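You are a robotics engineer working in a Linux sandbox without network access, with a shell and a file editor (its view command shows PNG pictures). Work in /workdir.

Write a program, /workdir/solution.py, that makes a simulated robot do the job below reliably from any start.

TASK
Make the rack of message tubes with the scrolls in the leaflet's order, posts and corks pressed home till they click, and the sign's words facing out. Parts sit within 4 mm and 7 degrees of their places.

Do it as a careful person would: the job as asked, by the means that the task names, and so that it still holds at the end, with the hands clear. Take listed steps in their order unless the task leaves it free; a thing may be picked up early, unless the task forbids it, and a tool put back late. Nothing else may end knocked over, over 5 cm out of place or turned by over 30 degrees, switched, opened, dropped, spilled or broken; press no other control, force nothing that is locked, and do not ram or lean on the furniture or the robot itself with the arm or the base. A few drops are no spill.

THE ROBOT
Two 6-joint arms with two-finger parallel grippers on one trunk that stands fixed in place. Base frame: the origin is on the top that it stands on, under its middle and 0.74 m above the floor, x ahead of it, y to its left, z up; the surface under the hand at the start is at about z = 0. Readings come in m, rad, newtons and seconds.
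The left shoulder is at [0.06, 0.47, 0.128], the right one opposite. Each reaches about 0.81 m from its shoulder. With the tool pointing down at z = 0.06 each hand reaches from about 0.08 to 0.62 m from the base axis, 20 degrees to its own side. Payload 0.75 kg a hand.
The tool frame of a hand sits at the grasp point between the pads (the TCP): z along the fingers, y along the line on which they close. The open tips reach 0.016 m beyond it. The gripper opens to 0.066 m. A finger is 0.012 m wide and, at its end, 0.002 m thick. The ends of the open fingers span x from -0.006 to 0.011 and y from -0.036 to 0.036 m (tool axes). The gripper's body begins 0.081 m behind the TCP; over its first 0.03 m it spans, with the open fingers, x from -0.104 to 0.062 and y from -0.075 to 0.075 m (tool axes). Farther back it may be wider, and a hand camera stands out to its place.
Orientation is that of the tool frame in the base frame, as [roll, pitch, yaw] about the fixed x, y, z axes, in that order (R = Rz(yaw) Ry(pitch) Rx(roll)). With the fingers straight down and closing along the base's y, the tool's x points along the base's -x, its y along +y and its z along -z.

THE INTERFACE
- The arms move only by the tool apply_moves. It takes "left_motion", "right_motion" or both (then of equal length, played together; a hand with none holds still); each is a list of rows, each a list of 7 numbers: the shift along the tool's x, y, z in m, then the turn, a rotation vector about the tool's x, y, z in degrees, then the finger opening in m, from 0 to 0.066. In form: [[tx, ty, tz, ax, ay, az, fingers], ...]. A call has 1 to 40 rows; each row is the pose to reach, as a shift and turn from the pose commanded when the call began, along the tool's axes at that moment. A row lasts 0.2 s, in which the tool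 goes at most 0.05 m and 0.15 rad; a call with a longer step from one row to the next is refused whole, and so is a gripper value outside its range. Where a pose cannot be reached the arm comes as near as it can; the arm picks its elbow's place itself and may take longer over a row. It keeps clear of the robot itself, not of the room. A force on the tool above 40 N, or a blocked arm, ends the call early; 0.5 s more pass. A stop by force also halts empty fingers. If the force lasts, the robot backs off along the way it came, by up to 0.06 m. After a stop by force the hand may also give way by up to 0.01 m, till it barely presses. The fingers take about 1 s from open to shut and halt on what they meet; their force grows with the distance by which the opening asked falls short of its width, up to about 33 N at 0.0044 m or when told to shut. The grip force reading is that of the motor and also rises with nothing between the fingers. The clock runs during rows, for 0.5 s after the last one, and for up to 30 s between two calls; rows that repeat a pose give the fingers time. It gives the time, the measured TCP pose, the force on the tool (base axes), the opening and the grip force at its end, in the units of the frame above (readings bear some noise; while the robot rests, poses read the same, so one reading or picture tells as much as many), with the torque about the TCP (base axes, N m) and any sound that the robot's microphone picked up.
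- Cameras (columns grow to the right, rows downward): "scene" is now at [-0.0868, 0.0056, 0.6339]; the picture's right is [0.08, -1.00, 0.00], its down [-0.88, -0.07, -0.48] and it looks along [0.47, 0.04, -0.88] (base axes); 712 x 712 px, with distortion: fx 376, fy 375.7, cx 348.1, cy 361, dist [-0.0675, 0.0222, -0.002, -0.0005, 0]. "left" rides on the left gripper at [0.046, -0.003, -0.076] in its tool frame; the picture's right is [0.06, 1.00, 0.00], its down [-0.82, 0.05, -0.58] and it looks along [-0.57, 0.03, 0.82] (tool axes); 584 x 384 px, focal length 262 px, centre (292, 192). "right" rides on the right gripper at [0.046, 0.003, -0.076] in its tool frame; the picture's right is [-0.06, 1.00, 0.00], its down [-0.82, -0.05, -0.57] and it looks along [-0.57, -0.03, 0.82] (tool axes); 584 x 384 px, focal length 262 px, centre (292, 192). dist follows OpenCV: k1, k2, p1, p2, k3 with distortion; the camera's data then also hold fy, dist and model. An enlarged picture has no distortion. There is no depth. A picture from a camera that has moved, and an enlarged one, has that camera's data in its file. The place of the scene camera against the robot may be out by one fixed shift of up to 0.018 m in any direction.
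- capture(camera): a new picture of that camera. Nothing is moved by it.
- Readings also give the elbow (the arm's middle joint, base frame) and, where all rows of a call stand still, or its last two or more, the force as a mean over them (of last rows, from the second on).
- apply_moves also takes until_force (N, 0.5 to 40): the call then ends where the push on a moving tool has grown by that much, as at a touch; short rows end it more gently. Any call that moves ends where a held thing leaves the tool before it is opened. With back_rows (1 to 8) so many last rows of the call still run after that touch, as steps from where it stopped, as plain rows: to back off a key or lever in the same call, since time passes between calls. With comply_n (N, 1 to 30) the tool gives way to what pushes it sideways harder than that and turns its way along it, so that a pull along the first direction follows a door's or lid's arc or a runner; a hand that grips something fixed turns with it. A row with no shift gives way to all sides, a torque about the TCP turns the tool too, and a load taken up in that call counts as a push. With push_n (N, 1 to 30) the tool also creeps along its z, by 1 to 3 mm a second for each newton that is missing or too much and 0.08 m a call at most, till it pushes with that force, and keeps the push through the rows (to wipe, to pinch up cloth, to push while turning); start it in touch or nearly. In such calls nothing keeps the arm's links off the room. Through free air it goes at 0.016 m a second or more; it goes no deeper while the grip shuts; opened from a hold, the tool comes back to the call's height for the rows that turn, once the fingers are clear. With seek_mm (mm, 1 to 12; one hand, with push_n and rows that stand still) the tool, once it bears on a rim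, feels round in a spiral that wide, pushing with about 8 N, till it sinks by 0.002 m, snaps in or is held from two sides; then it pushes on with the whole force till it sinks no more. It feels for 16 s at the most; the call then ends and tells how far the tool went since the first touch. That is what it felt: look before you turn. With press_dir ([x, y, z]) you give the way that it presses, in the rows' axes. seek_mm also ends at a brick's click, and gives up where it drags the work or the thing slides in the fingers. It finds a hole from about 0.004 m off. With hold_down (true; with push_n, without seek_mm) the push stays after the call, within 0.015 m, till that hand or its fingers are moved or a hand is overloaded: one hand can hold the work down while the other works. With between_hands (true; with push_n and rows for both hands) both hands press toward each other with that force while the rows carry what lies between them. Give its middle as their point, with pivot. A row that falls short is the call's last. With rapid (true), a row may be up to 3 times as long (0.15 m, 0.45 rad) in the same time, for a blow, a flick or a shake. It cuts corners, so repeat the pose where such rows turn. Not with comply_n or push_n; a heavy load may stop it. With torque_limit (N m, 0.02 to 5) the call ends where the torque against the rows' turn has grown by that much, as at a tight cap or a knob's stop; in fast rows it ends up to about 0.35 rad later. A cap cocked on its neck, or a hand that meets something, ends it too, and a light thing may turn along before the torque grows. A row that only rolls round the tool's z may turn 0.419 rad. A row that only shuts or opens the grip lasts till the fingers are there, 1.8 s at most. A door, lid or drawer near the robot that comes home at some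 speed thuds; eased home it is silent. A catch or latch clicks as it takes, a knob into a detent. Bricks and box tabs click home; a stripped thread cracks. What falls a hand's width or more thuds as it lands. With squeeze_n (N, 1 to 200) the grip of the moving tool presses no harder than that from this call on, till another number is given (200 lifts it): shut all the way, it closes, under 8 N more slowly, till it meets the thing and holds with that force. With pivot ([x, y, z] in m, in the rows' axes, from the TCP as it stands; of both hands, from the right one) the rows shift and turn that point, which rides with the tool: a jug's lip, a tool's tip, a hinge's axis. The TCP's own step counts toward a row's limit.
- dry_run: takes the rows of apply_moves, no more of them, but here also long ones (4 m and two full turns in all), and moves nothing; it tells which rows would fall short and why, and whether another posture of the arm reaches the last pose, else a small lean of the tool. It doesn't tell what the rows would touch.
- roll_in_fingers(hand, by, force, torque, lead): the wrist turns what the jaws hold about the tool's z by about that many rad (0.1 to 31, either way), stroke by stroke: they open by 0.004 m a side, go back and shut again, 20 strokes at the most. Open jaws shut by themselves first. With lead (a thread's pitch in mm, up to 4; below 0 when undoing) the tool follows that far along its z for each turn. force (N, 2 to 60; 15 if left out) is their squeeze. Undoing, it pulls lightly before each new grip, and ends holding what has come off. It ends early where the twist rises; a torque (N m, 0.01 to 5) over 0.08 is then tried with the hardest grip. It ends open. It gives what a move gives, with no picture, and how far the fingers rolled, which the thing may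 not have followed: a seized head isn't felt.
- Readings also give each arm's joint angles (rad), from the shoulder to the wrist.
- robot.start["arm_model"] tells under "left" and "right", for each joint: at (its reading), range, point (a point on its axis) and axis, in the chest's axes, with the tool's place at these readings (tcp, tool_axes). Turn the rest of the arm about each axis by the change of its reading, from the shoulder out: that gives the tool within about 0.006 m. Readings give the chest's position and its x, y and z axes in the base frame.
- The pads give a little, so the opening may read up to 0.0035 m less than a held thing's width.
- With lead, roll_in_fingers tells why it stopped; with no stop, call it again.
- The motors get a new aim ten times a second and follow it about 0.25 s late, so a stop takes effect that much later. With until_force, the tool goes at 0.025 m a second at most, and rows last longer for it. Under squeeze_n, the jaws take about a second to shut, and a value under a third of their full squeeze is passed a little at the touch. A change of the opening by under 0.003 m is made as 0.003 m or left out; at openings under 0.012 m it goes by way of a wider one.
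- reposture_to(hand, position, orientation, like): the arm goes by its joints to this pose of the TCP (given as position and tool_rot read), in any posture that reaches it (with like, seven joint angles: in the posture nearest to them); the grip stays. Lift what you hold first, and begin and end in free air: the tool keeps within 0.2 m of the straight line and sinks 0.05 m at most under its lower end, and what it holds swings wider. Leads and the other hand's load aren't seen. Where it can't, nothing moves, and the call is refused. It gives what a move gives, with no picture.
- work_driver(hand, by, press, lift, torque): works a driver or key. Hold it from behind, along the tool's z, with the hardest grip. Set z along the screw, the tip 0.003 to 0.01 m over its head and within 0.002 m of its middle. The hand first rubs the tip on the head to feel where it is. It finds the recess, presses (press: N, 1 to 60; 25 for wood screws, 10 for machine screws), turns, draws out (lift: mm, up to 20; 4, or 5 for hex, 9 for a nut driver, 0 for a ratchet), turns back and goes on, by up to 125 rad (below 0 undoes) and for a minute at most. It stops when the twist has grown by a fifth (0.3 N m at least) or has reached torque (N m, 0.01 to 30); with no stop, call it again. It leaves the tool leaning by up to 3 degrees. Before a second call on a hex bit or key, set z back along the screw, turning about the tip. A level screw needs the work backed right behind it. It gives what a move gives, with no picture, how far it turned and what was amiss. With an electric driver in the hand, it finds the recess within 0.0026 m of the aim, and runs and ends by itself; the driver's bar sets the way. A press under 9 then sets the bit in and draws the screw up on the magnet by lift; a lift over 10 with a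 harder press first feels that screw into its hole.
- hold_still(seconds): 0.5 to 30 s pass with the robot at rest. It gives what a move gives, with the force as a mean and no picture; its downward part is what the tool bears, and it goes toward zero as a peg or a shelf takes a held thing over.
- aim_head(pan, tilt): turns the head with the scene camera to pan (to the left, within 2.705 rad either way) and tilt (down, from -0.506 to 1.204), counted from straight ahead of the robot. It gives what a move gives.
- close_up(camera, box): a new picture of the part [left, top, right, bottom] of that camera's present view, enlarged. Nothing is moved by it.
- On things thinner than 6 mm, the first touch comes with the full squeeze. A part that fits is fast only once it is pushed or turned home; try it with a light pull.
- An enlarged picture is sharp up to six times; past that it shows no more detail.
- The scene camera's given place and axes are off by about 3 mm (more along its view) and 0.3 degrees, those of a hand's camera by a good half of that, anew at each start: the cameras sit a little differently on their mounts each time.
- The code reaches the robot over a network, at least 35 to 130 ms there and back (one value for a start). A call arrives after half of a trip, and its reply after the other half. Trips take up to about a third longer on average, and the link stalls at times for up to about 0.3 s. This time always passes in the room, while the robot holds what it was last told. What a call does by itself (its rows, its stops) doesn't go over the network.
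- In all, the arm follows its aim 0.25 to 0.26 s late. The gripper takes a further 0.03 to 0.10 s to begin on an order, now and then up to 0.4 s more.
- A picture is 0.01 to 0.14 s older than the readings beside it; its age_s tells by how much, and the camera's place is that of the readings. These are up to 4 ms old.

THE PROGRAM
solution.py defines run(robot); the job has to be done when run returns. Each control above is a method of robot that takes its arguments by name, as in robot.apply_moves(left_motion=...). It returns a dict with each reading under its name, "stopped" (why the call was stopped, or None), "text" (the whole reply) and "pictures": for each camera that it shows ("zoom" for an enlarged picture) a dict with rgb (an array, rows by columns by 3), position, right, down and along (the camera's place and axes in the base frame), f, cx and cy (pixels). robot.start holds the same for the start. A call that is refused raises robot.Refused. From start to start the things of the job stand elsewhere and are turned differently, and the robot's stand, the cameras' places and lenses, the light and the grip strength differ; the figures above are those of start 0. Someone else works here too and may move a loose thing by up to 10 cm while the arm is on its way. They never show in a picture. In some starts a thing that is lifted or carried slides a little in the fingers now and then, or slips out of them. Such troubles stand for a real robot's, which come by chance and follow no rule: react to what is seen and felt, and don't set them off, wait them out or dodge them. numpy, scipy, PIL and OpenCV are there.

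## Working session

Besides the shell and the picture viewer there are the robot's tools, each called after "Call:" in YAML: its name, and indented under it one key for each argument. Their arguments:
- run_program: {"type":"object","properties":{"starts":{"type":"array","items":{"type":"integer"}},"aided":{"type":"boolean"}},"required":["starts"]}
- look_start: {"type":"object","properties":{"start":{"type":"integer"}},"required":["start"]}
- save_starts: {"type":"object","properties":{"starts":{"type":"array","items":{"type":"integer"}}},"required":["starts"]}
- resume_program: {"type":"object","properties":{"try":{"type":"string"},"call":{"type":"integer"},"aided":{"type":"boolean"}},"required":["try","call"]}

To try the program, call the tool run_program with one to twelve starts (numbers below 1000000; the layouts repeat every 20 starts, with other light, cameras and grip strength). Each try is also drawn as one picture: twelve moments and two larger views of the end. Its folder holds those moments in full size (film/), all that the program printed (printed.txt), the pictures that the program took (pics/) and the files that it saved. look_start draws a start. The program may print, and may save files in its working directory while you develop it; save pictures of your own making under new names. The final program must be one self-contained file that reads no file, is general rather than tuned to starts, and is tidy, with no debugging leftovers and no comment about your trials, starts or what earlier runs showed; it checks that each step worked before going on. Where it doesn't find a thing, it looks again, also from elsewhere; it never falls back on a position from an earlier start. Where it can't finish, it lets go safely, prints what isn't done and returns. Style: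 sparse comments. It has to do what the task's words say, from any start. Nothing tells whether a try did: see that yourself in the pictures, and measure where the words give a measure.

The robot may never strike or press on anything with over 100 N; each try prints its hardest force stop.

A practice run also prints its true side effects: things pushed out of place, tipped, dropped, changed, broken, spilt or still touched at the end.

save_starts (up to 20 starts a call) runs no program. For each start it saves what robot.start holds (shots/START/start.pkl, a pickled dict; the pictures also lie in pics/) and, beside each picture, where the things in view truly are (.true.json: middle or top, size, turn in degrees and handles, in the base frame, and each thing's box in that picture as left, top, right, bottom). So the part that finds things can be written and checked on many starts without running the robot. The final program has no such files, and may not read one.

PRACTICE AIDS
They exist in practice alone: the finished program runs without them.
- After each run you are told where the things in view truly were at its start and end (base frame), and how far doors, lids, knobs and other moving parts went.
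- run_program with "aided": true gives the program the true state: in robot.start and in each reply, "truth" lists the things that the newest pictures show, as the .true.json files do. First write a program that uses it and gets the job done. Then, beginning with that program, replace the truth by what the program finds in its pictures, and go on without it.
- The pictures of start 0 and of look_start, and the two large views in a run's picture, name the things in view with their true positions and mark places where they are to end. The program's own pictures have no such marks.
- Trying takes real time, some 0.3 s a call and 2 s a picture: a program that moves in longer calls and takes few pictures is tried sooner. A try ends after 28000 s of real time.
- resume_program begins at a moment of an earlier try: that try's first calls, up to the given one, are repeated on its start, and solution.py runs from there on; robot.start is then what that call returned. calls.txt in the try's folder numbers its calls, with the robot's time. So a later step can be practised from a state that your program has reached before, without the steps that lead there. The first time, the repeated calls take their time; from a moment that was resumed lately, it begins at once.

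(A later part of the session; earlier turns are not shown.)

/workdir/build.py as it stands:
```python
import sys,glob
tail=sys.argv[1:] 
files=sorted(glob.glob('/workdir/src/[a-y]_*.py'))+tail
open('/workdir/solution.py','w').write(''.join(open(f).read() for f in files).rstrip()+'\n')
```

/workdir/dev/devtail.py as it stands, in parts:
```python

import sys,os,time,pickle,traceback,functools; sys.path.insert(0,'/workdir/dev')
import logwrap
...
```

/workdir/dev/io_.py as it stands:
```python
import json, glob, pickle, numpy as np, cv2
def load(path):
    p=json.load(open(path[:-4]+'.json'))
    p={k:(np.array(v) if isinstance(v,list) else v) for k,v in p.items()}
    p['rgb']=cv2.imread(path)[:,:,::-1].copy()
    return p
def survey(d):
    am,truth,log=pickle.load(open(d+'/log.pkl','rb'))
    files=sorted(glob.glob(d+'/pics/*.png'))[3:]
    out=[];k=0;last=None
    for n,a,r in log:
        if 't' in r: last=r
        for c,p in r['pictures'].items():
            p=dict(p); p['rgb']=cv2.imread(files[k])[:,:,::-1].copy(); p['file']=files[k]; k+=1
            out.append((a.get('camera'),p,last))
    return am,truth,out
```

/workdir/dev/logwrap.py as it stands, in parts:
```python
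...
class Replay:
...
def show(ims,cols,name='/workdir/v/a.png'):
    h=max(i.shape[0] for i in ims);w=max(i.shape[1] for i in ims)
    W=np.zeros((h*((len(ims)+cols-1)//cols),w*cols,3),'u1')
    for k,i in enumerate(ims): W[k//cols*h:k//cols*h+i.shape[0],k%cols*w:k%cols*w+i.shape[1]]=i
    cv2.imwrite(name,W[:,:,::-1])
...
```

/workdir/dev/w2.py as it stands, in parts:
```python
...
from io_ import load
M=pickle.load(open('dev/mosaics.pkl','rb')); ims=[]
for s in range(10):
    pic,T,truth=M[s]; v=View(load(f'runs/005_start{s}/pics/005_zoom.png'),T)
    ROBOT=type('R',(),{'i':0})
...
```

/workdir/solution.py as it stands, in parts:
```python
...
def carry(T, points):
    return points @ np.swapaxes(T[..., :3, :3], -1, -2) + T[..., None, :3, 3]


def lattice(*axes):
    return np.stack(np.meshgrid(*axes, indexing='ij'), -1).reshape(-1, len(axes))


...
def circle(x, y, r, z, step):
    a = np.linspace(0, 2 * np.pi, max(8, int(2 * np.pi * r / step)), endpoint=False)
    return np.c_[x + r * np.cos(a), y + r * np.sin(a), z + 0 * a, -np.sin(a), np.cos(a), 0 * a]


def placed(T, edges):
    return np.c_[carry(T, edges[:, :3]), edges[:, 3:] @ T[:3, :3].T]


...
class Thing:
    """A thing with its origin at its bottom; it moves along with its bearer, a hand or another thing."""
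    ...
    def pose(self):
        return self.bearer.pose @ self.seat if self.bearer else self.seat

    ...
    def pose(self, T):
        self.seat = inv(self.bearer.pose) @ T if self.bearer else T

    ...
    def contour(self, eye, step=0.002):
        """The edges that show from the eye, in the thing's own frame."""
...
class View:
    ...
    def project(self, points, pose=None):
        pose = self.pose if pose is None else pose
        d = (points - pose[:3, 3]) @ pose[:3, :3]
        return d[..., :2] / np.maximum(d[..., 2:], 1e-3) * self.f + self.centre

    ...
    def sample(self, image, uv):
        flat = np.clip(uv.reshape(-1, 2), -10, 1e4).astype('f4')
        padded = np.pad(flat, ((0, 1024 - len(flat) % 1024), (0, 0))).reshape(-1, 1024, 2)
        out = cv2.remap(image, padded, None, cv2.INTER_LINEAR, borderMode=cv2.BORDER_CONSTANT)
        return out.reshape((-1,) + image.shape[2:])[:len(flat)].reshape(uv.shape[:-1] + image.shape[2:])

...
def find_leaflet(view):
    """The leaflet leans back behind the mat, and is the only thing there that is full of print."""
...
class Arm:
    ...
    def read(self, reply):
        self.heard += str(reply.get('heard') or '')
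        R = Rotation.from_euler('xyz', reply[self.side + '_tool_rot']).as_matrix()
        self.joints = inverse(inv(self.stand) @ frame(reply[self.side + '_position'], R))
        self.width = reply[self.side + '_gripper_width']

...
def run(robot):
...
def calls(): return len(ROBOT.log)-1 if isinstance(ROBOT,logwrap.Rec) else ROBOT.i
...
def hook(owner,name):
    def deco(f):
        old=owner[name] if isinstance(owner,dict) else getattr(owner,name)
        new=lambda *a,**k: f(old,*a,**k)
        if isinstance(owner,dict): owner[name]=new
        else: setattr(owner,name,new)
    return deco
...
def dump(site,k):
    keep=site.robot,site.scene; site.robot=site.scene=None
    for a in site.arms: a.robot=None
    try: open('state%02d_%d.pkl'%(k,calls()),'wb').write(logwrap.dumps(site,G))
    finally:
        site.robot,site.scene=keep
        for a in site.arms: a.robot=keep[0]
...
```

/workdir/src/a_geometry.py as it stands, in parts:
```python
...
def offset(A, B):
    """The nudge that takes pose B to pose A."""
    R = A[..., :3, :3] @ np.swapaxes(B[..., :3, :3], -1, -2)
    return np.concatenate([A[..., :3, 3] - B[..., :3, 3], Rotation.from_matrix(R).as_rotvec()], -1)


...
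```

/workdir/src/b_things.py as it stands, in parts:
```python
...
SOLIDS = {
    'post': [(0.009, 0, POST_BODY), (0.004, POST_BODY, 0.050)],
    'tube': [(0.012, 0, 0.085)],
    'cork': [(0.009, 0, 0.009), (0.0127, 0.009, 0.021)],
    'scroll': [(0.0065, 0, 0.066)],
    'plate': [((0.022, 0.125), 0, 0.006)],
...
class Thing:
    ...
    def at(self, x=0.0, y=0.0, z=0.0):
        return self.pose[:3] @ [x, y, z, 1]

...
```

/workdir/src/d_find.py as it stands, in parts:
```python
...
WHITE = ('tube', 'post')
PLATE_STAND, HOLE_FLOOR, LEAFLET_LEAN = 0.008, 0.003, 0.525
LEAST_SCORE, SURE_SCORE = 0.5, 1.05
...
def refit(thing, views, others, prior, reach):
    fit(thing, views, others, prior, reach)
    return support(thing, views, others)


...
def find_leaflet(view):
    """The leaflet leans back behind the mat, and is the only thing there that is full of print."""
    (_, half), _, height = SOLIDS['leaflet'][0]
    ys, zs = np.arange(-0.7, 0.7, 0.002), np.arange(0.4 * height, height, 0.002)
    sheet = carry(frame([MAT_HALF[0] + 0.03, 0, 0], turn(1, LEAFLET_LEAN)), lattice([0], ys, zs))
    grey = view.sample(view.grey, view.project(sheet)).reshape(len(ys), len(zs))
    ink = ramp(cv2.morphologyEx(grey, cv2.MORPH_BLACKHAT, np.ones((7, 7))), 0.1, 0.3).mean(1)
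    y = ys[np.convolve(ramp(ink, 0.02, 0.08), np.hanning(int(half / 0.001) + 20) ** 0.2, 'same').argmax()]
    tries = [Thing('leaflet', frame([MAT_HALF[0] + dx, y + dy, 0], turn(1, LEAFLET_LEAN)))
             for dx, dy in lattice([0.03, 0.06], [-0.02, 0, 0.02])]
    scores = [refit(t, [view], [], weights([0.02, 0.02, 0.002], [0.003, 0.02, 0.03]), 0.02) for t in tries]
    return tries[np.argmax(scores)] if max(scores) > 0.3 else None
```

View /workdir/v/a.png

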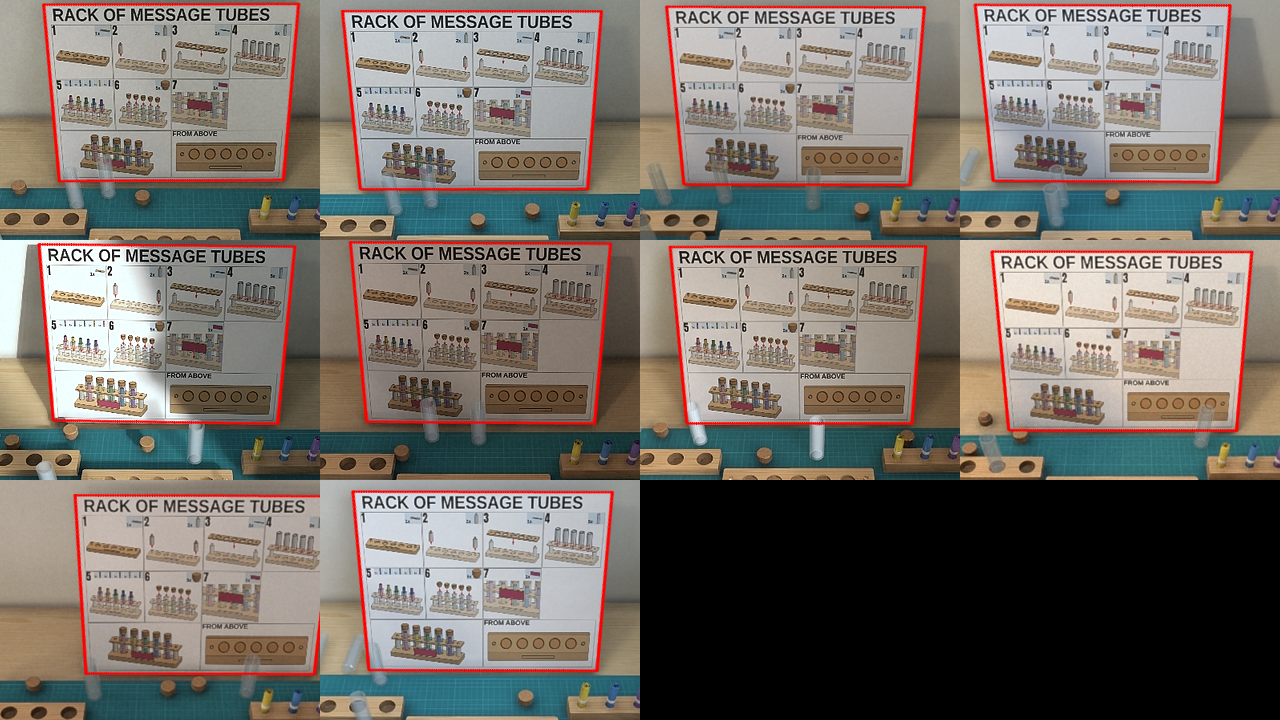

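```bash
cd /workdir; sed -i 's/0.008, 0.003, 0.525/0.008, 0.003, 0.535/; s/lattice(\[0.03, 0.06\], \[-0.02, 0, 0.02\])/lattice([0.025, 0.05], [-0.03, -0.01, 0.01])/' src/d_find.py; for f in runs/00[2-4]*/pics/*zoom.json runs/005_start0/pics/*zoom.json; do echo $f $(python3 -c "import json;d=json.load(open('$f'));print(d['f'],d['cx'],d['cy'],d['along'])"); done; ls runs
```

```text
runs/003_start0/pics/005_zoom.json 1466.9 383.9 644.9 [0.6611, -0.0003, -0.7503]
runs/003_start0/pics/006_zoom.json 2940.8 608.9 1017.2 [0.6611, -0.0003, -0.7503]
runs/003_start0/pics/007_zoom.json 2940.8 182.8 1017.2 [0.6611, -0.0003, -0.7503]
runs/003_start0/pics/008_zoom.json 2954.9 593.7 774.8 [0.6611, -0.0003, -0.7503]
runs/003_start0/pics/009_zoom.json 1652.7 392.0 127.5 [0.6611, -0.0003, -0.7503]
runs/003_start0/pics/010_zoom.json 1618.0 -167.8 128.4 [0.6611, -0.0003, -0.7503]
runs/003_start0/pics/011_zoom.json 1434.1 910.9 263.4 [0.6611, -0.0003, -0.7503]
runs/003_start0/pics/012_zoom.json 5148.8 1217.9 -1506.3 [0.6611, -0.0003, -0.7503]
runs/004_start0/pics/007_zoom.json 1555.8 486.7 245.7 [0.6666, 0.2069, -0.7162]
runs/004_start0/pics/009_zoom.json 1555.8 486.7 245.7 [0.6666, 0.2069, -0.7162]
runs/004_start0/pics/014_zoom.json 1555.8 486.7 245.7 [0.6666, 0.2069, -0.7162]
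runs/004_start0/pics/016_zoom.json 1555.8 486.7 245.7 [0.6666, 0.2069, -0.7162]
runs/004_start0/pics/052_zoom.json 503.2 292.0 291.8 [0.5657, 0.0461, -0.8233]
runs/004_start0/pics/053_zoom.json 262.1 292.0 192.0 [0.5657, 0.0461, -0.8233]
runs/004_start0/pics/054_zoom.json 262.1 292.0 192.0 [0.5657, 0.0461, -0.8233]
runs/005_start0/pics/005_zoom.json 474.1 368.3 323.1 [0.6222, 0.0003, -0.7829]
runs/005_start0/pics/006_zoom.json 1449.6 951.6 459.7 [0.6222, 0.0003, -0.7829]
runs/005_start0/pics/007_zoom.json 1482.4 356.1 461.3 [0.6222, 0.0003, -0.7829]
runs/005_start0/pics/008_zoom.json 1438.8 -233.7 457.0 [0.6222, 0.0003, -0.7829]
runs/005_start0/pics/009_zoom.json 1233.6 915.9 117.4 [0.6222, 0.0003, -0.7829]
runs/005_start0/pics/010_zoom.json 1273.9 356.1 115.8 [0.6222, 0.0003, -0.7829]
runs/005_start0/pics/011_zoom.json 1230.1 -199.8 117.8 [0.6222, 0.0003, -0.7829]
runs/005_start0/pics/012_zoom.json 1368.4 339.1 711.6 [0.6222, 0.0003, -0.7829]
002_start1
003_start0
004_start0
005_start0
005_start1
005_start2
005_start3
005_start4
005_start5
005_start6
005_start7
005_start8
005_start9
006_start0
006_start5
007_start1
008_start0
008_start2
008_start3
009_start4
009_start5
010_start0
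010_start1
010_start3
011_start3
012_start0
012_start1
013_start0
013_start1
014_start1
015_start0
015_start1
015_start3
016_start1
017_start1
```

```bash
cd /workdir; python3 build.py dev/devtail.py; cat > dev/w3.py <<'E'
import sys; sys.path.insert(0,'/workdir/dev')
exec(open('/workdir/solution.py').read())
from io_ import load
M=pickle.load(open('dev/mosaics.pkl','rb')); ims=[]
for s in range(10):
    pic,T,truth=M[s]; v=View(load(f'runs/005_start{s}/pics/005_zoom.png'),T)
    ROBOT=type('R',(),{'i':0})
    L=find_leaflet(v); w=View(load(f'runs/005_start{s}/pics/012_zoom.png'),T)
    ys,zs=np.arange(0.21,0.09,-0.0003),np.arange(0.195,0.095,-0.0003)
    P=carry(L.pose,lattice([0],ys,zs))
    im=w.sample(w.rgb,w.project(P)).reshape(len(ys),len(zs),3).transpose(1,0,2).copy()
    for y in np.arange(0.1,0.21,0.02): cv2.putText(im,'%d'%round(y*1e3),(int((0.21-y)/0.0003),330),0,.4,(255,0,0))
    for z in np.arange(0.1,0.195,0.01): cv2.putText(im,'_%d'%round(z*1e3),(0,int((0.195-z)/0.0003)),0,.35,(255,0,0))
    ims.append(im)
logwrap.show(ims[:9],3)
E
python3 dev/w3.py
```

```text
(no output)
```

View /workdir/v/a.png

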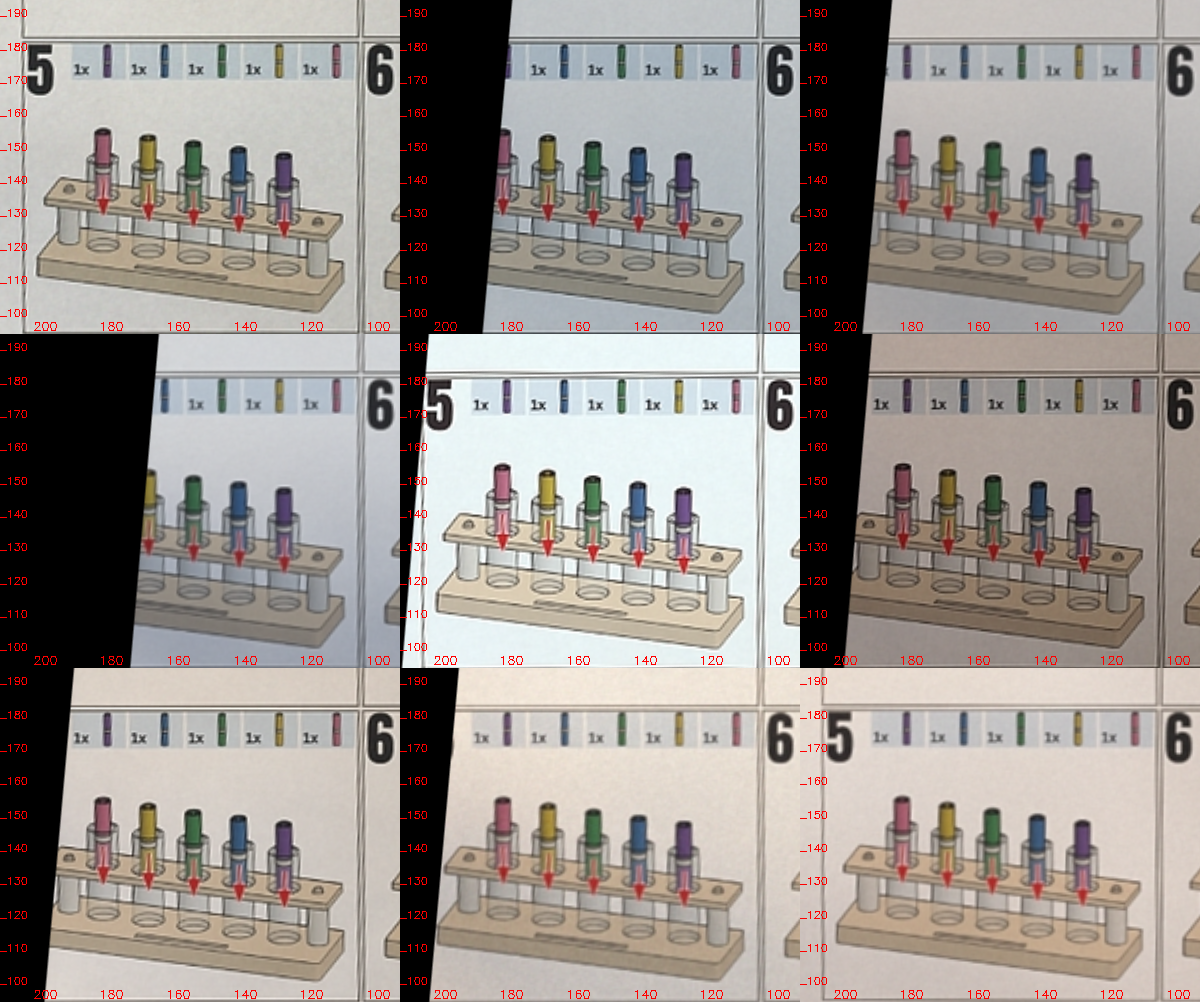

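```bash
cd /workdir; python3 - <<'E'
import pickle
L=pickle.load(open('runs/017_start1/log.pkl','rb'))
for l in L[:1]+[l for l in L if l[2].get('truth')][20:21]:
    print(l[0],[(t['name'],t['centre'],t['size'],t['yaw'],t['tilt']) for t in l[2].get('truth') or []])
E
cat runs/017_start1/notes.txt | sed -n '/STEP 14/,$p' | head -70; ls runs/017_start1 | grep -v '^o0' | head -30
```

```text
start []
close_up [('rack top plate', [0.386, 0.016, 0.069], [0.25, 0.044, 0.006], -90.0, 0), ('message tube', [0.386, -0.025, 0.063], [0.026, 0.024, 0.085], 159.0, 0), ('pink message scroll', [0.387, 0.097, 0.057], [0.013, 0.013, 0.066], -34.0, 0), ('message tube', [0.387, -0.064, 0.063], [0.026, 0.024, 0.085], 31.0, 0), ('yellow message scroll', [0.387, 0.058, 0.057], [0.013, 0.013, 0.066], -60.0, 0), ('message tube', [0.387, 0.016, 0.063], [0.026, 0.024, 0.085], 16.0, 0), ('green message scroll', [0.386, 0.019, 0.057], [0.013, 0.013, 0.066], -37.0, 0), ('message tube', [0.387, 0.056, 0.063], [0.026, 0.024, 0.085], 133.0, 0), ('blue message scroll', [0.385, -0.024, 0.057], [0.013, 0.013, 0.066], -64.0, 0), ('message tube', [0.387, 0.096, 0.063], [0.026, 0.024, 0.085], 0.0, 0), ('purple message scroll', [0.385, -0.062, 0.057], [0.013, 0.013, 0.066], -71.0, 0), ('rack sign', [0.27, -0.225, 0.025], [0.08, 0.005, 0.03], -90.0, 0), ('rack post', [0.387, 0.126, 0.051], [0.018, 0.018, 0.05], -74.0, 0), ('rack post', [0.385, -0.094, 0.051], [0.018, 0.018, 0.05], 131.0, 0), ('cork stopper', [0.387, 0.016, 0.107], [0.026, 0.025, 0.021], -4.0, 0), ('cork stopper', [0.387, 0.056, 0.107], [0.026, 0.025, 0.021], 13.0, 0)]
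[0] STEP 14 cork 0.08
[0] PLAN cork cost 0.763 left from [-190.8   70.5   10.5] up 1.0 pitch 12 goal cpu 0.4
[4]   fit cork r7 [ 0.7  1.3  0.1 -1.2 -0.5  0. ] 0.871 
[7]   sink 1 [0.1 0.8 0.2 2.8 2.  3.7] push 1.4 snap
[8]   grip 0 24.2
[13]   fit cork r4 [ 0.2 -0.5 -0.2 -1.9 -0.6  0. ] 0.58 
[13]   fit cork r12 [  0.6  -2.2  -2.3 -62.7 -20.1   0.1] 0.524 
[13]   fit base r5 [ 0.3 -0.1 -0.3 -0.  -0.9  0.1] 0.667 
[13]   fit tube r4 [-0.3  0.8  0.5 -2.2  1.6 -0. ] 0.481 
[14]   peck [-0.  -0.7  0.9  2.1 -5.1 -4.7] push -0.0 
[15]   sink 1 [-1.2 -0.7 -1.7  7.2  6.5 -5.6] push -1.6 
[16]    bear 4 [-0.5 -0.5 -9.6  7.3  3.4 -1.6] F [4.3, -3.6, 8.3] 
[17]    bear 7 [  0.6  -1.1 -10.1   2.   -5.   -0.6] F [5.0, -6.0, 14.4] 
[19]   grip 35 35.2
[23]   fit cork r7 [  0.4   0.1  -0.7  -7.8 -12.6   0. ] 0.816 
[24]   grip 1 0
[25]   peck [-0.4  0.3  0.4 -0.6 -1.3 -7. ] push 1.7 
[26]   sink 1 [-0.3  0.   9.7  0.2 -0.6 -7. ] push 4.7 
[27]    bear 8 [-0.1  0.2 -0.2  1.5  1.3  0. ] F [1.5, -2.2, 10.9] 
[28]    bear 13 [ 0.2  0.2 -0.5  1.3 -1.5 -0. ] F [8.9, -10.0, 21.0] 
[29]    bear 16 [ 0.   0.6 -1.5  2.8 -0.2 -0.1] F [5.9, -7.0, 21.5] snap
[31] STEP 15 cork 0.04
[31] PLAN cork cost 0.792 left from [-14.3 370.6  20. ] up 1.0 pitch 12 goal cpu 0.4
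[34]   fit cork r7 [-0.9  0.8 -0.5 -0.1 -0.5 -0. ] 0.882 
[37]   sink 1 [-0.1 -0.3  0.4  1.4  1.8 -8. ] push 2.2 snap
[38]   grip 0 24
[43]   fit cork r4 [ 0.3 -0.7 -0.7  0.9  0.7  0. ] 0.547 
[43]   fit cork r12 [  1.1  -2.1  -2.5 -40.3 -22.1  -0.2] 0.584 
[43]   fit base r5 [-0.   0.  -0.3 -0.4 -0.  -0.3] 0.674 
[43]   fit tube r4 [ 0.1 -0.4  0.  -6.4 -7.8  0. ] 0.461 
[44]   peck [-0.7 -0.2 -0.3 -1.2  0.7 -6.3] push -1.8 
[46]   sink 2 [-1.1  1.  -1.7  8.1  6.5 -6.3] push -1.3 
[47]    bear 4 [ 0.1  0.7 -8.2  6.7  1.1  0.7] F [3.0, -3.3, 9.1] 
[48]    bear 7 [-0.2  0.7 -8.7  6.7  1.1  0.7] F [7.3, -10.4, 14.7] 
[50]   grip 35 35
[54]   fit cork r7 [  0.7   1.2  -0.7 -14.4  -0.7  -0.1] 0.818 
[55]   grip 1 0
[56]   peck [-0.3  0.3  0.3  6.1  3.6  0. ] push -21.7 
[58]   sink 2 [ 0.3 -0.2 10.2  0.5  1.3  5.8] push 6.5 
[59]    bear 8 [-0.4  0.1  0.   1.8  0.7  0. ] F [-2.4, 3.4, 10.5] 
[60]    bear 13 [-0.5  0.2 -0.3  1.9  0.8 -2. ] F [1.6, -1.8, 17.0] 
[61]    bear 16 [-0.8  0.4 -0.6  3.7  1.5 -2. ] F [8.5, -10.1, 24.5] 
[62]    bear 19 [-0.9  0.4 -1.5  1.5  1.7 -2.1] F [14.5, -17.3, 30.5] snap
[64] STEP 16 cork 0
[64] PLAN cork cost 0.769 left from [135.6 331.8  20. ] up 1.0 pitch 12 goal cpu 0.3
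[67]   fit cork r7 [-0.7  0.4 -0.6  0.3 -0.7 -0. ] 0.84 
[70]   sink 1 [ 0.1 -0.2 -0.2 -1.  -0.4 -0.8] push 1.6 snap
[71]   grip 0 24
[76]   fit cork r4 [ 0.2 -0.6 -1.   1.3  0.   0. ] 0.56 
[76]   fit cork r12 [  0.9  -1.5  -1.9 -26.6 -14.5  -0. ] 0.588 
[76]   fit base r5 [-0.1 -0.  -0.1 -0.2  0.3  0.1] 0.675 
[76]   fit tube r4 [ 0.5  0.5  0.   1.7 17.4 -0. ] 0.486 
[77]   peck [-0.4 -0.1 -2.   2.1  1.1 -0.5] push -0.9 
[78]   sink 1 [-0.3 -0.2  0.   2.1  1.1  1.4] push -0.4 
[79]    bear 4 [-0.6  0.7 -8.1  7.3  2.1 -1.7] F [5.9, -8.2, 9.6] 
[80]    bear 7 [ 0.1 -0.4 -8.9  3.  -4.1 -3.3] F [6.7, -8.8, 14.8] 
[82]   grip 35 35
[86]   fit cork r7 [ -0.5   0.1  -0.8 -18.8 -32.    0.3] 0.875 
[87]   grip 1 0
[88]   peck [-0.6 -0.9  0.2  2.5 -4.5  2.3] push -18.9 
[89]   sink 1 [-0.1 -1.1 10.5 -1.  -5.   3.8] push 2.2 
[90]    bear 8 [ 0.2  0.1 -0.4  1.3 -1.5  0.4] F [9.4, -10.1, 17.9] 
[91]    bear 13 [-0.7  1.5 -1.4  8.   4.6  0.5] F [11.3, -14.5, 21.2] snap
[93] STEP 17 cork -0.04
[93] PLAN cork cost 0.796 right from [ -43.2 -280.7   20.3] up 1.0 pitch 12 goal cpu 0.2
[97]   fit cork r7 [ 0.1 -0.4 -0.3  0.7 -1.4  0. ] 0.911 
[100]   sink 1 [-0.4 -0.9 -0.5 -2.4  0.8 -0.6] push 0.7 snap
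[101]   grip 0 24.2
[106]   fit cork r4 [-0.2  0.2 -1.2  3.5 -0.5  0. ] 0.522 
[106]   fit cork r12 [  0.4   1.4  -1.5  38.6 -14.7  -0. ] 0.585 
calls.txt
film
film.png
log.pkl
notes.txt
pics
printed.txt
solution.py
state14_0.pkl
state15_31.pkl
state16_64.pkl
state17_93.pkl
state18_124.pkl
state19_214.pkl
```

```bash
cd /workdir; cat > dev/w4.py <<'E'
import sys; sys.path.insert(0,'/workdir/dev')
exec(open('/workdir/runs/017_start1/solution.py').read())
cases=[]
@hook(G,'refit')
def _(old,thing,views,others,prior,reach):
    if thing.kind in('cork','tube') and reach<.01:
        b=thing.pose.copy(); r=old(thing,views,others,prior,reach)
        cases.append((calls(),thing.kind,b,thing.pose.copy(),[(v.rgb,v.pose,v.f,v.centre,v.free>.5) for v in views],prior,thing.bearer in SITE.arms,[(t['name'],t['centre'],t['tilt']) for t in ROBOT.truth or []],[(t.kind,t.pose) for t in others if t is not thing])); return r
    return old(thing,views,others,prior,reach)
try: run(logwrap.Replay('/workdir/runs/017_start1'))
except logwrap.Done as e: print(e)
pickle.dump(cases,open('/workdir/dev/corkcases.pkl','wb'))
for c in cases: print(c[0],c[1],c[6],len(c[4]))
E
python3 dev/w4.py | tr '\n' ';'
cat > dev/w5.py <<'E'
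import sys; sys.path.insert(0,'/workdir/dev')
exec(''.join(open(f).read() for f in sorted(__import__('glob').glob('/workdir/src/[a-y]_*.py'))))
import pickle,logwrap
np.set_printoptions(precision=2,suppress=True,linewidth=200)
C=pickle.load(open('dev/corkcases.pkl','rb'))
def mk(v):
    w=View(dict(rgb=v[0],f=v[2],cx=v[3][0]+.5,cy=v[3][1]+.5),v[1]); w.free=v[4].astype('f4'); return w
ims=[]
for c in C:
    if c[1]!='cork': continue
    t=Thing('cork',c[3])
    for v in map(mk,c[4]):
        u=v.project(t.middle); h=int(0.022*v.f/norm(t.middle-v.eye)); k=120/h
        M=np.array([[k,0,120-k*u[0]],[0,k,120-k*u[1]]]); im=cv2.warpAffine(v.rgb,M,(240,240),flags=cv2.INTER_CUBIC)
        im2=im.copy()
        for p in v.project(placed(t.pose,t.contour(v.eye))[:,:3]): cv2.circle(im2,tuple((M@[*p,1]).round().astype(int)),1,(255,0,0),-1)
        ims+=[im,im2]
logwrap.show(ims[:24],6)
E
python3 dev/w5.py
```

```text
4 cork False 1;13 cork True 2;13 tube False 2;23 cork False 1;34 cork False 1;43 cork True 2;43 tube False 2;54 cork False 1;67 cork False 1;76 cork True 2;76 tube False 2;86 cork False 1;97 cork False 1;106 cork True 2;106 tube False 2;116 cork False 1;127 cork False 1;136 cork True 2;136 tube False 2;160 cork True 2;160 tube False 2;185 cork True 2;185 tube False 2;207 cork False 1;
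```

View /workdir/v/a.png

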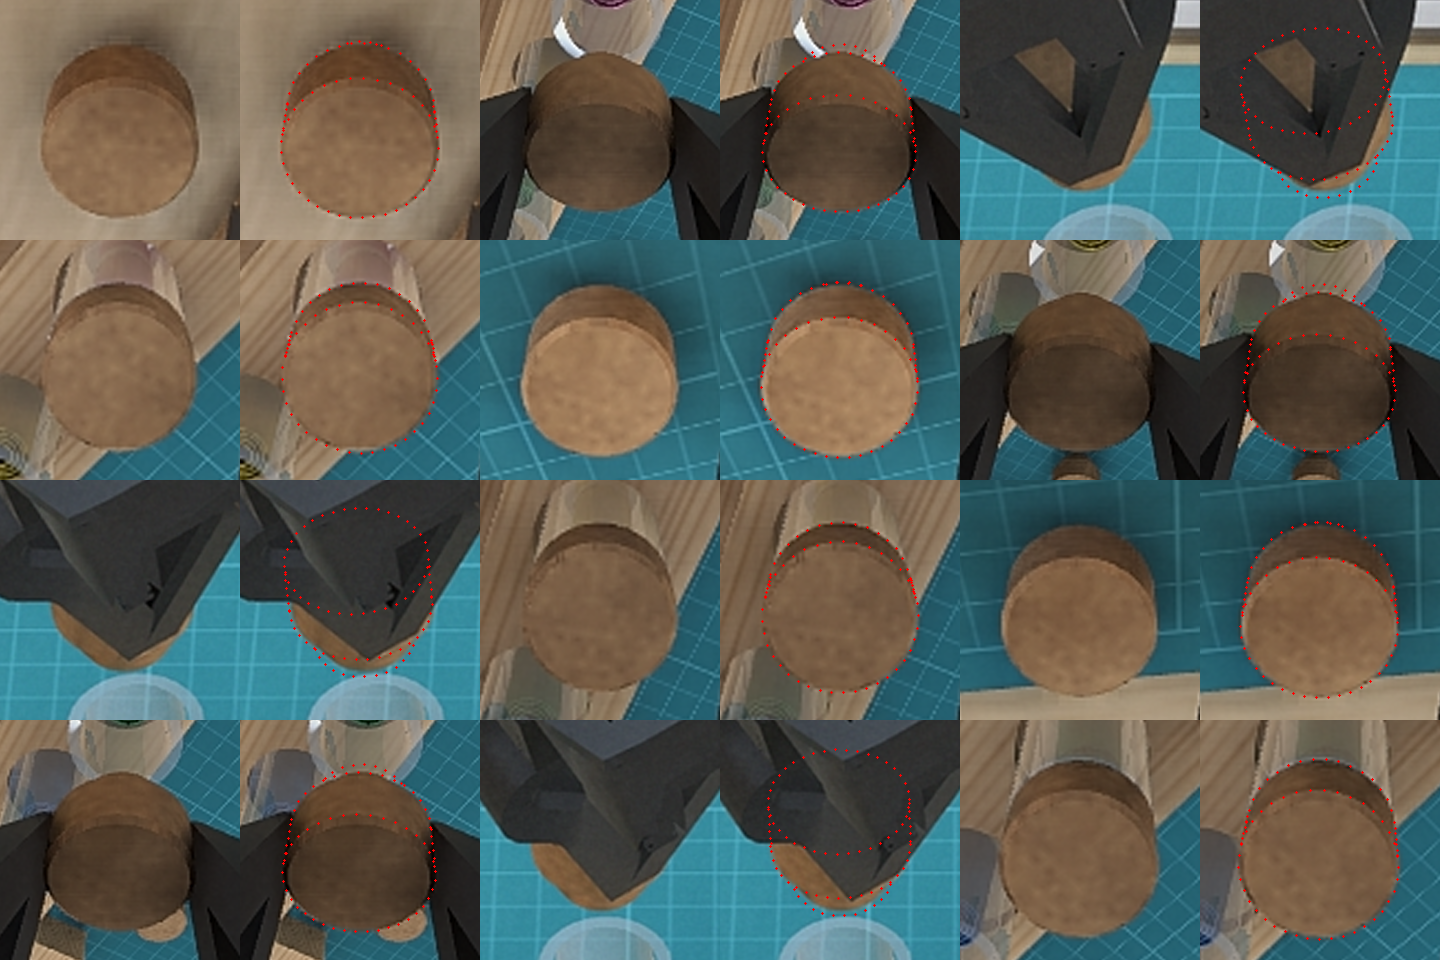

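```bash
cd /workdir; cat > dev/w6.py <<'E'
exec(open('/workdir/dev/w5.py').read().split('ims=[]')[0])
cs=[(c,[mk(v) for v in c[4]][:1]) for c in C if c[1]=='cork' and c[0] not in (160,185)]
def shape(p):
    rp,R,h0,h1,c1=p
    return [(rp*1e-3,0,0.012),(R*1e-3,0.009+h0*1e-3,0.021-h1*1e-3),((R-c1)*1e-3,0.015,0.021)]
def ev(p,verbose=False):
    SOLIDS['cork']=shape(p) if p is not None else [(0.009,0,0.009),(0.0127,0.009,0.021)]; out=[]
    for c,vs in cs:
        t=Thing('cork',c[2].copy()); r=refit(t,vs,[],c[5],0.003); out.append(r)
        if verbose: print(c[0],c[6],round(r,2),offset(t.pose,c[2])*1e3)
    return np.mean(out)
print(ev(None))
p=np.array([8.7,12.7,0.5,1,1.]); best=ev(p); print(best)
for step in (0.5,0.25):
  for _ in range(2):
    for k in range(5):
        for s in (1,-1):
            q=p.copy(); q[k]+=s*step; r=ev(q)
            if r>best: p,best=q,r; break
    print(p,best)
ev(p,True)
E
time python3 dev/w6.py
```

```text
0.7809833033828125
0.7215118691888788
[ 8.2 12.7  0.   1.   1. ] 0.7467493177862466
[ 8.2 12.7 -0.5  1.5  1. ] 0.751588429578639
[ 8.2  12.95 -0.5   1.5   1.  ] 0.7617345028308695
[ 8.45 12.95 -0.25  1.5   1.  ] 0.7623360444017372
4 False 0.82 [ 0.98  0.68  0.23 -0.19  0.4  -0.  ]
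13 True 0.74 [ 0.33 -1.13  0.12 -0.61  0.4   0.  ]
23 False 0.71 [ 0.48 -0.29 -0.57 -3.03  9.16 -0.02]
34 False 0.81 [-0.18  0.56 -0.59  0.35  1.09  0.  ]
43 True 0.78 [ 0.73 -1.45 -0.59  1.66  1.53  0.01]
54 False 0.71 [ 0.69  0.9  -0.49  5.26 12.52 -0.04]
67 False 0.74 [ 0.11  0.26 -0.68  0.51  0.98  0.  ]
76 True 0.74 [ 0.53 -1.15 -0.69  2.46  0.88  0.  ]
86 False 0.8 [ -0.02  -0.37  -0.81  -1.67 -13.49   0.01]
97 False 0.84 [ 0.69 -0.12 -0.09  0.03  0.    0.  ]
106 True 0.69 [-0.1   0.57 -0.62  2.95 -0.76  0.  ]
116 False 0.75 [-0.5   0.64 -1.02 -4.62  3.24  0.03]
127 False 0.84 [0.09 0.38 0.57 0.52 0.   0.  ]
136 True 0.72 [-0.31 -0.05 -0.99  0.44 -0.71  0.  ]
207 False 0.74 [-0.69 -1.08 -0.9  15.29  4.19 -0.02]
real	0m7.451s
user	0m7.476s
sys	0m0.168s
```

```bash
cd /workdir; cat > dev/w6.py <<'E'
exec(open('/workdir/dev/w5.py').read().split('ims=[]')[0])
np.set_printoptions(precision=1)
cs=[(c,[mk(v) for v in c[4]]) for c in C if c[1]=='cork']
def shape(p):
    rp,R,h0,h1,c1=p
    return [(rp*1e-3,0,0.012),(R*1e-3,0.009+h0*1e-3,0.021-h1*1e-3),((R-c1)*1e-3,0.015,0.021)]
for c,vs in cs:
    tr=min([np.array(u[1])-[.365,.015,0] for u in c[7] if 'cork' in u[0]],key=lambda p:norm(p-c[2][:3,3]))
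    s='%d %d pre %s'%(c[0],c[6],(Thing('cork',c[2]).middle-tr)*1e3)
    for sol,n in (([(0.009,0,0.009),(0.0127,0.009,0.021)],2),([(0.009,0,0.009),(0.0127,0.009,0.021)],1),([(0.008,0,0.009),(0.0127,0.009,0.021)],1),([(0.008,0,0.009),(0.0125,0.009,0.0205)],1),(shape([8,12.7,0,1,1]),1)):
        SOLIDS['cork']=sol; t=Thing('cork',c[2].copy()); r=refit(t,vs[:n],[],c[5],0.003); s+=' | %s %.2f'%((t.at(z=.0105)-tr)*1e3,r)
    print(s)
E
time python3 dev/w6.py
```

```text
4 0 pre [-176.8 -300.5  -10.5] | [-176.1 -299.2  -10.4] 0.87 | [-176.1 -299.2  -10.4] 0.87 | [-176.1 -299.2  -10.4] 0.89 | [-176.2 -298.9   -9.7] 0.82 | [-176.1 -299.2   -9.6] 0.77
13 1 pre [-114.9 -250.4  122.2] | [-114.7 -250.9  122. ] 0.58 | [-114.7 -251.   122. ] 0.67 | [-114.7 -251.1  121.9] 0.72 | [-114.8 -250.5  123. ] 0.72 | [-114.8 -250.7  123.2] 0.77
23 0 pre [-114.3 -250.4   87.8] | [-113.8 -250.3   87.1] 0.82 | [-113.8 -250.3   87.1] 0.82 | [-113.8 -250.3   87.1] 0.82 | [-114.1 -250.    88.1] 0.85 | [-113.9 -250.3   87.8] 0.68
34 0 pre [-0.3 -0.4 -1. ] | [-1.2  0.5 -1.5] 0.88 | [-1.2  0.5 -1.5] 0.88 | [-1.3  0.5 -1.5] 0.90 | [-1.6  0.6 -0.5] 0.94 | [-1.2  0.4 -0.7] 0.79
43 1 pre [-0.3  1.5  0.3] | [-0.1  0.9 -0.4] 0.55 | [ 0.   0.8 -0.5] 0.61 | [ 0.1  0.7 -0.6] 0.68 | [-0.1  1.1  0.4] 0.77 | [-0.   0.9  0.5] 0.80
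54 0 pre [-0.7 -0.4  0.2] | [ 0.1  0.8 -0.5] 0.82 | [ 0.1  0.8 -0.5] 0.82 | [ 0.1  0.8 -0.5] 0.82 | [-0.1  1.1  0.6] 0.83 | [0.  0.9 0.3] 0.67
67 0 pre [-0.4 -0.2 -1. ] | [-1.1  0.2 -1.6] 0.84 | [-1.1  0.2 -1.6] 0.84 | [-1.1  0.2 -1.6] 0.86 | [-1.4  0.3 -0.7] 0.93 | [-1.   0.2 -0.9] 0.74
76 1 pre [0.  1.2 1.2] | [0.2 0.5 0.1] 0.56 | [0.2 0.6 0.2] 0.61 | [0.3 0.5 0.2] 0.68 | [0.1 0.9 1.1] 0.75 | [0.2 0.7 1.2] 0.80
86 0 pre [0.5 0.1 0.4] | [ 0.   0.2 -0.4] 0.88 | [ 0.   0.2 -0.4] 0.88 | [ 0.   0.2 -0.4] 0.87 | [-0.2  0.6  0.8] 0.91 | [-0.1  0.3  0.6] 0.75
97 0 pre [ -65.2 -281.7  -86.7] | [ -65.1 -282.1  -87. ] 0.91 | [ -65.1 -282.1  -87. ] 0.91 | [ -65.1 -282.1  -86.9] 0.92 | [ -65.4 -282.3  -86. ] 0.91 | [ -65.1 -282.1  -86.1] 0.79
106 1 pre [ -1.7 -39.9  35.4] | [ -1.9 -39.7  34.2] 0.52 | [ -1.9 -39.6  34.2] 0.60 | [ -1.8 -39.6  34.1] 0.65 | [ -2.1 -40.1  35.2] 0.69 | [ -2.  -40.1  35.5] 0.72
116 0 pre [ -1.  -40.9   1.6] | [ -1.7 -40.7   0.6] 0.87 | [ -1.7 -40.7   0.6] 0.87 | [ -1.7 -40.7   0.6] 0.87 | [ -1.9 -41.2   1.7] 0.91 | [ -1.8 -40.9   1.5] 0.72
127 0 pre [  84.  -102.9  -87.3] | [  84.1 -103.   -87. ] 0.90 | [  84.1 -103.   -87. ] 0.90 | [  84.1 -103.1  -86.9] 0.91 | [  84.1 -103.3  -86.7] 0.73 | [  84.1 -103.1  -86.2] 0.73
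136 1 pre [ -1.8 -79.3  32.2] | [ -2.2 -79.7  30.8] 0.48 | [ -2.3 -79.8  30.8] 0.59 | [ -2.3 -79.7  30.8] 0.66 | [ -2.7 -80.2  31.9] 0.70 | [ -2.6 -80.1  32.1] 0.74
160 1 pre [ -1.5 -79.3  37.1] | [ -1.7 -79.2  37.4] 0.55 | [ -1.7 -79.2  37.4] 0.68 | [ -1.7 -79.4  37.5] 0.71 | [ -2.  -79.4  38.1] 0.59 | [ -1.6 -79.1  38.3] 0.60
185 1 pre [ -1.6 -79.8  35.6] | [ -1.6 -79.9  35.6] 0.54 | [ -1.5 -79.9  35.6] 0.67 | [ -1.6 -80.   35.7] 0.70 | [ -1.9 -80.2  36.4] 0.64 | [ -1.5 -79.8  36.5] 0.61
207 0 pre [ -1.3 -79.8   1.8] | [ -2.  -81.4   0.9] 0.85 | [ -2.  -81.4   0.9] 0.85 | [ -2.  -81.4   0.9] 0.85 | [ -2.2 -81.8   1.9] 0.90 | [ -2.1 -81.5   1.5] 0.71
real	0m2.069s
user	0m1.963s
sys	0m0.283s
```

```bash
cd /workdir; ls start0/pics shots/0 shots/0/pics; python3 - <<'E'
import json,glob
f=glob.glob('/workdir/shots/0/**/*scene*true.json',recursive=True)[0]
d=json.load(open(f))
print(type(d)); 
for t in (d if isinstance(d,list) else d.get('things',d)):
    if any(k in t['name'] for k in('sign','base','plate','holder','stand')): print(t)
E
tail -32 runs/017_start1/notes.txt; cat runs/017_start1/printed.txt | tail -5
```

```text
shots/0:
pics
start.pkl

shots/0/pics:
000_left.json
000_left.png
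000_left.true.json
000_right.json
000_right.png
000_right.true.json
000_scene.json
000_scene.png
000_scene.true.json

start0/pics:
000_left.json
000_left.png
000_right.json
000_right.png
000_scene.json
000_scene.png
<class 'dict'>
{'name': 'rack top plate', 'centre': [0.27, 0.015, 0.021], 'size': [0.25, 0.044, 0.006], 'yaw': -90.0, 'tilt': 0, 'foot_top_z': [0.018, 0.024], 'box': [295, 329, 430, 359]}
{'name': 'rack sign', 'centre': [0.27, -0.225, 0.025], 'size': [0.08, 0.005, 0.03], 'yaw': -90.0, 'tilt': 0, 'foot_top_z': [0.01, 0.04], 'box': [467, 345, 515, 357]}
[185]   fit cork r12 [  0.4   0.7  -0.9  30.5 -20.6   0.1] 0.51 
[185]   fit base r5 [ 0.2  0.1 -0.   0.1 -0.2  0.6] 0.687 
[185]   fit tube r4 [-0.   0.1  0.4 -5.8 -0.3 -0. ] 0.504 
[186]   peck [ 0.5  0.1  0.2  3.5 -1.5  1.2] push 0.9 
[188]   sink 2 [ 0.9  0.4  2.3  3.1 -3.7  0.9] push 5.0 
[189]   peck [ 0.6  0.3 -0.4  0.3 -4.1 -1. ] push -8.9 
[192]   sink 3 [-0.2  2.4  2.3  6.5 -7.5  0.7] push 4.5 
[193]   peck [ 0.6  0.1 -0.5 -1.9 -3.6  1.1] push -9.1 
[196]   sink 3 [ 0.3 -1.5  2.3  1.1 -4.7 -1.4] push 4.5 
[197]   peck [ 0.5 -0.2 -0.6 -0.5  1.5 -1.5] push -1.0 
[199]   sink 2 [ 1.1  1.1  0.4  1.1  0.3 -0.8] push 2.0 
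[200]    bear 4 [ 0.  -0.1 -9.1 -4.5  4.5  0. ] F [1.8, 3.4, 7.4] 
[201]    bear 7 [  0.   -0.6 -10.4  -6.1   5.8  -2. ] F [-5.1, -5.2, 5.4] 
[203]   grip 35 35
[207]   fit cork r7 [ -0.7  -1.6  -0.9  28.  -15.8   0.1] 0.85 
[208]   grip 1 0
[209]   peck [ 0.8  0.1 -2.2 -3.2  0.3 -5.6] push -22.3 
[210]   sink 1 [ 0.3  0.2  8.6 -0.7  1.6 -4.6] push 2.9 
[211]    bear 8 [ 0.3  0.1 -0.3 -0.   0.   0. ] F [3.0, 4.3, 14.8] 
[212]    bear 13 [ 0.6  0.4 -1.7  1.3 -2.5  0. ] F [10.0, 12.8, 23.0] snap
[214] STEP 19 sign 0
[214] PLAN sign cost 34.5 right from [ -95.  -239.8   24.9] up 1.0 pitch -12 goal cpu 0.0
[217]   fit sign r7 [ 0.1 -0.2 -0.1  0.1 -0.1 -5.4] 0.905 
[220]   sink 1 [ 0.5  0.3  0.3  1.3 -1.   0.7] push 0.1 snap
[221]   grip 0 3.8
[226]   fit sign r4 [-0.2  0.1  0.1 -6.  -1.3 -1. ] 0.661 
[226]   fit sign r12 [ 0.5  0.1 -1.  -8.3  1.3 -5.7] 0.639 
[226]   fit base r5 [ 0.   0.1  0.2 -0.3 -1.  -0. ] 0.494 
[227]   peck [ 1.3 -0.5  0.4  3.7 -1.2 -1.5] push 1.2 snap
[228]   sink 1 [ 1.2 -0.2  0.2  3.7 -1.2 -1.5] push 1.3 snap
[230]   sink 1 [ 0.  -0.4  5.8 -2.1  1.8  0.4] push 4.1 snap
[232]   grip 12.5 13
```

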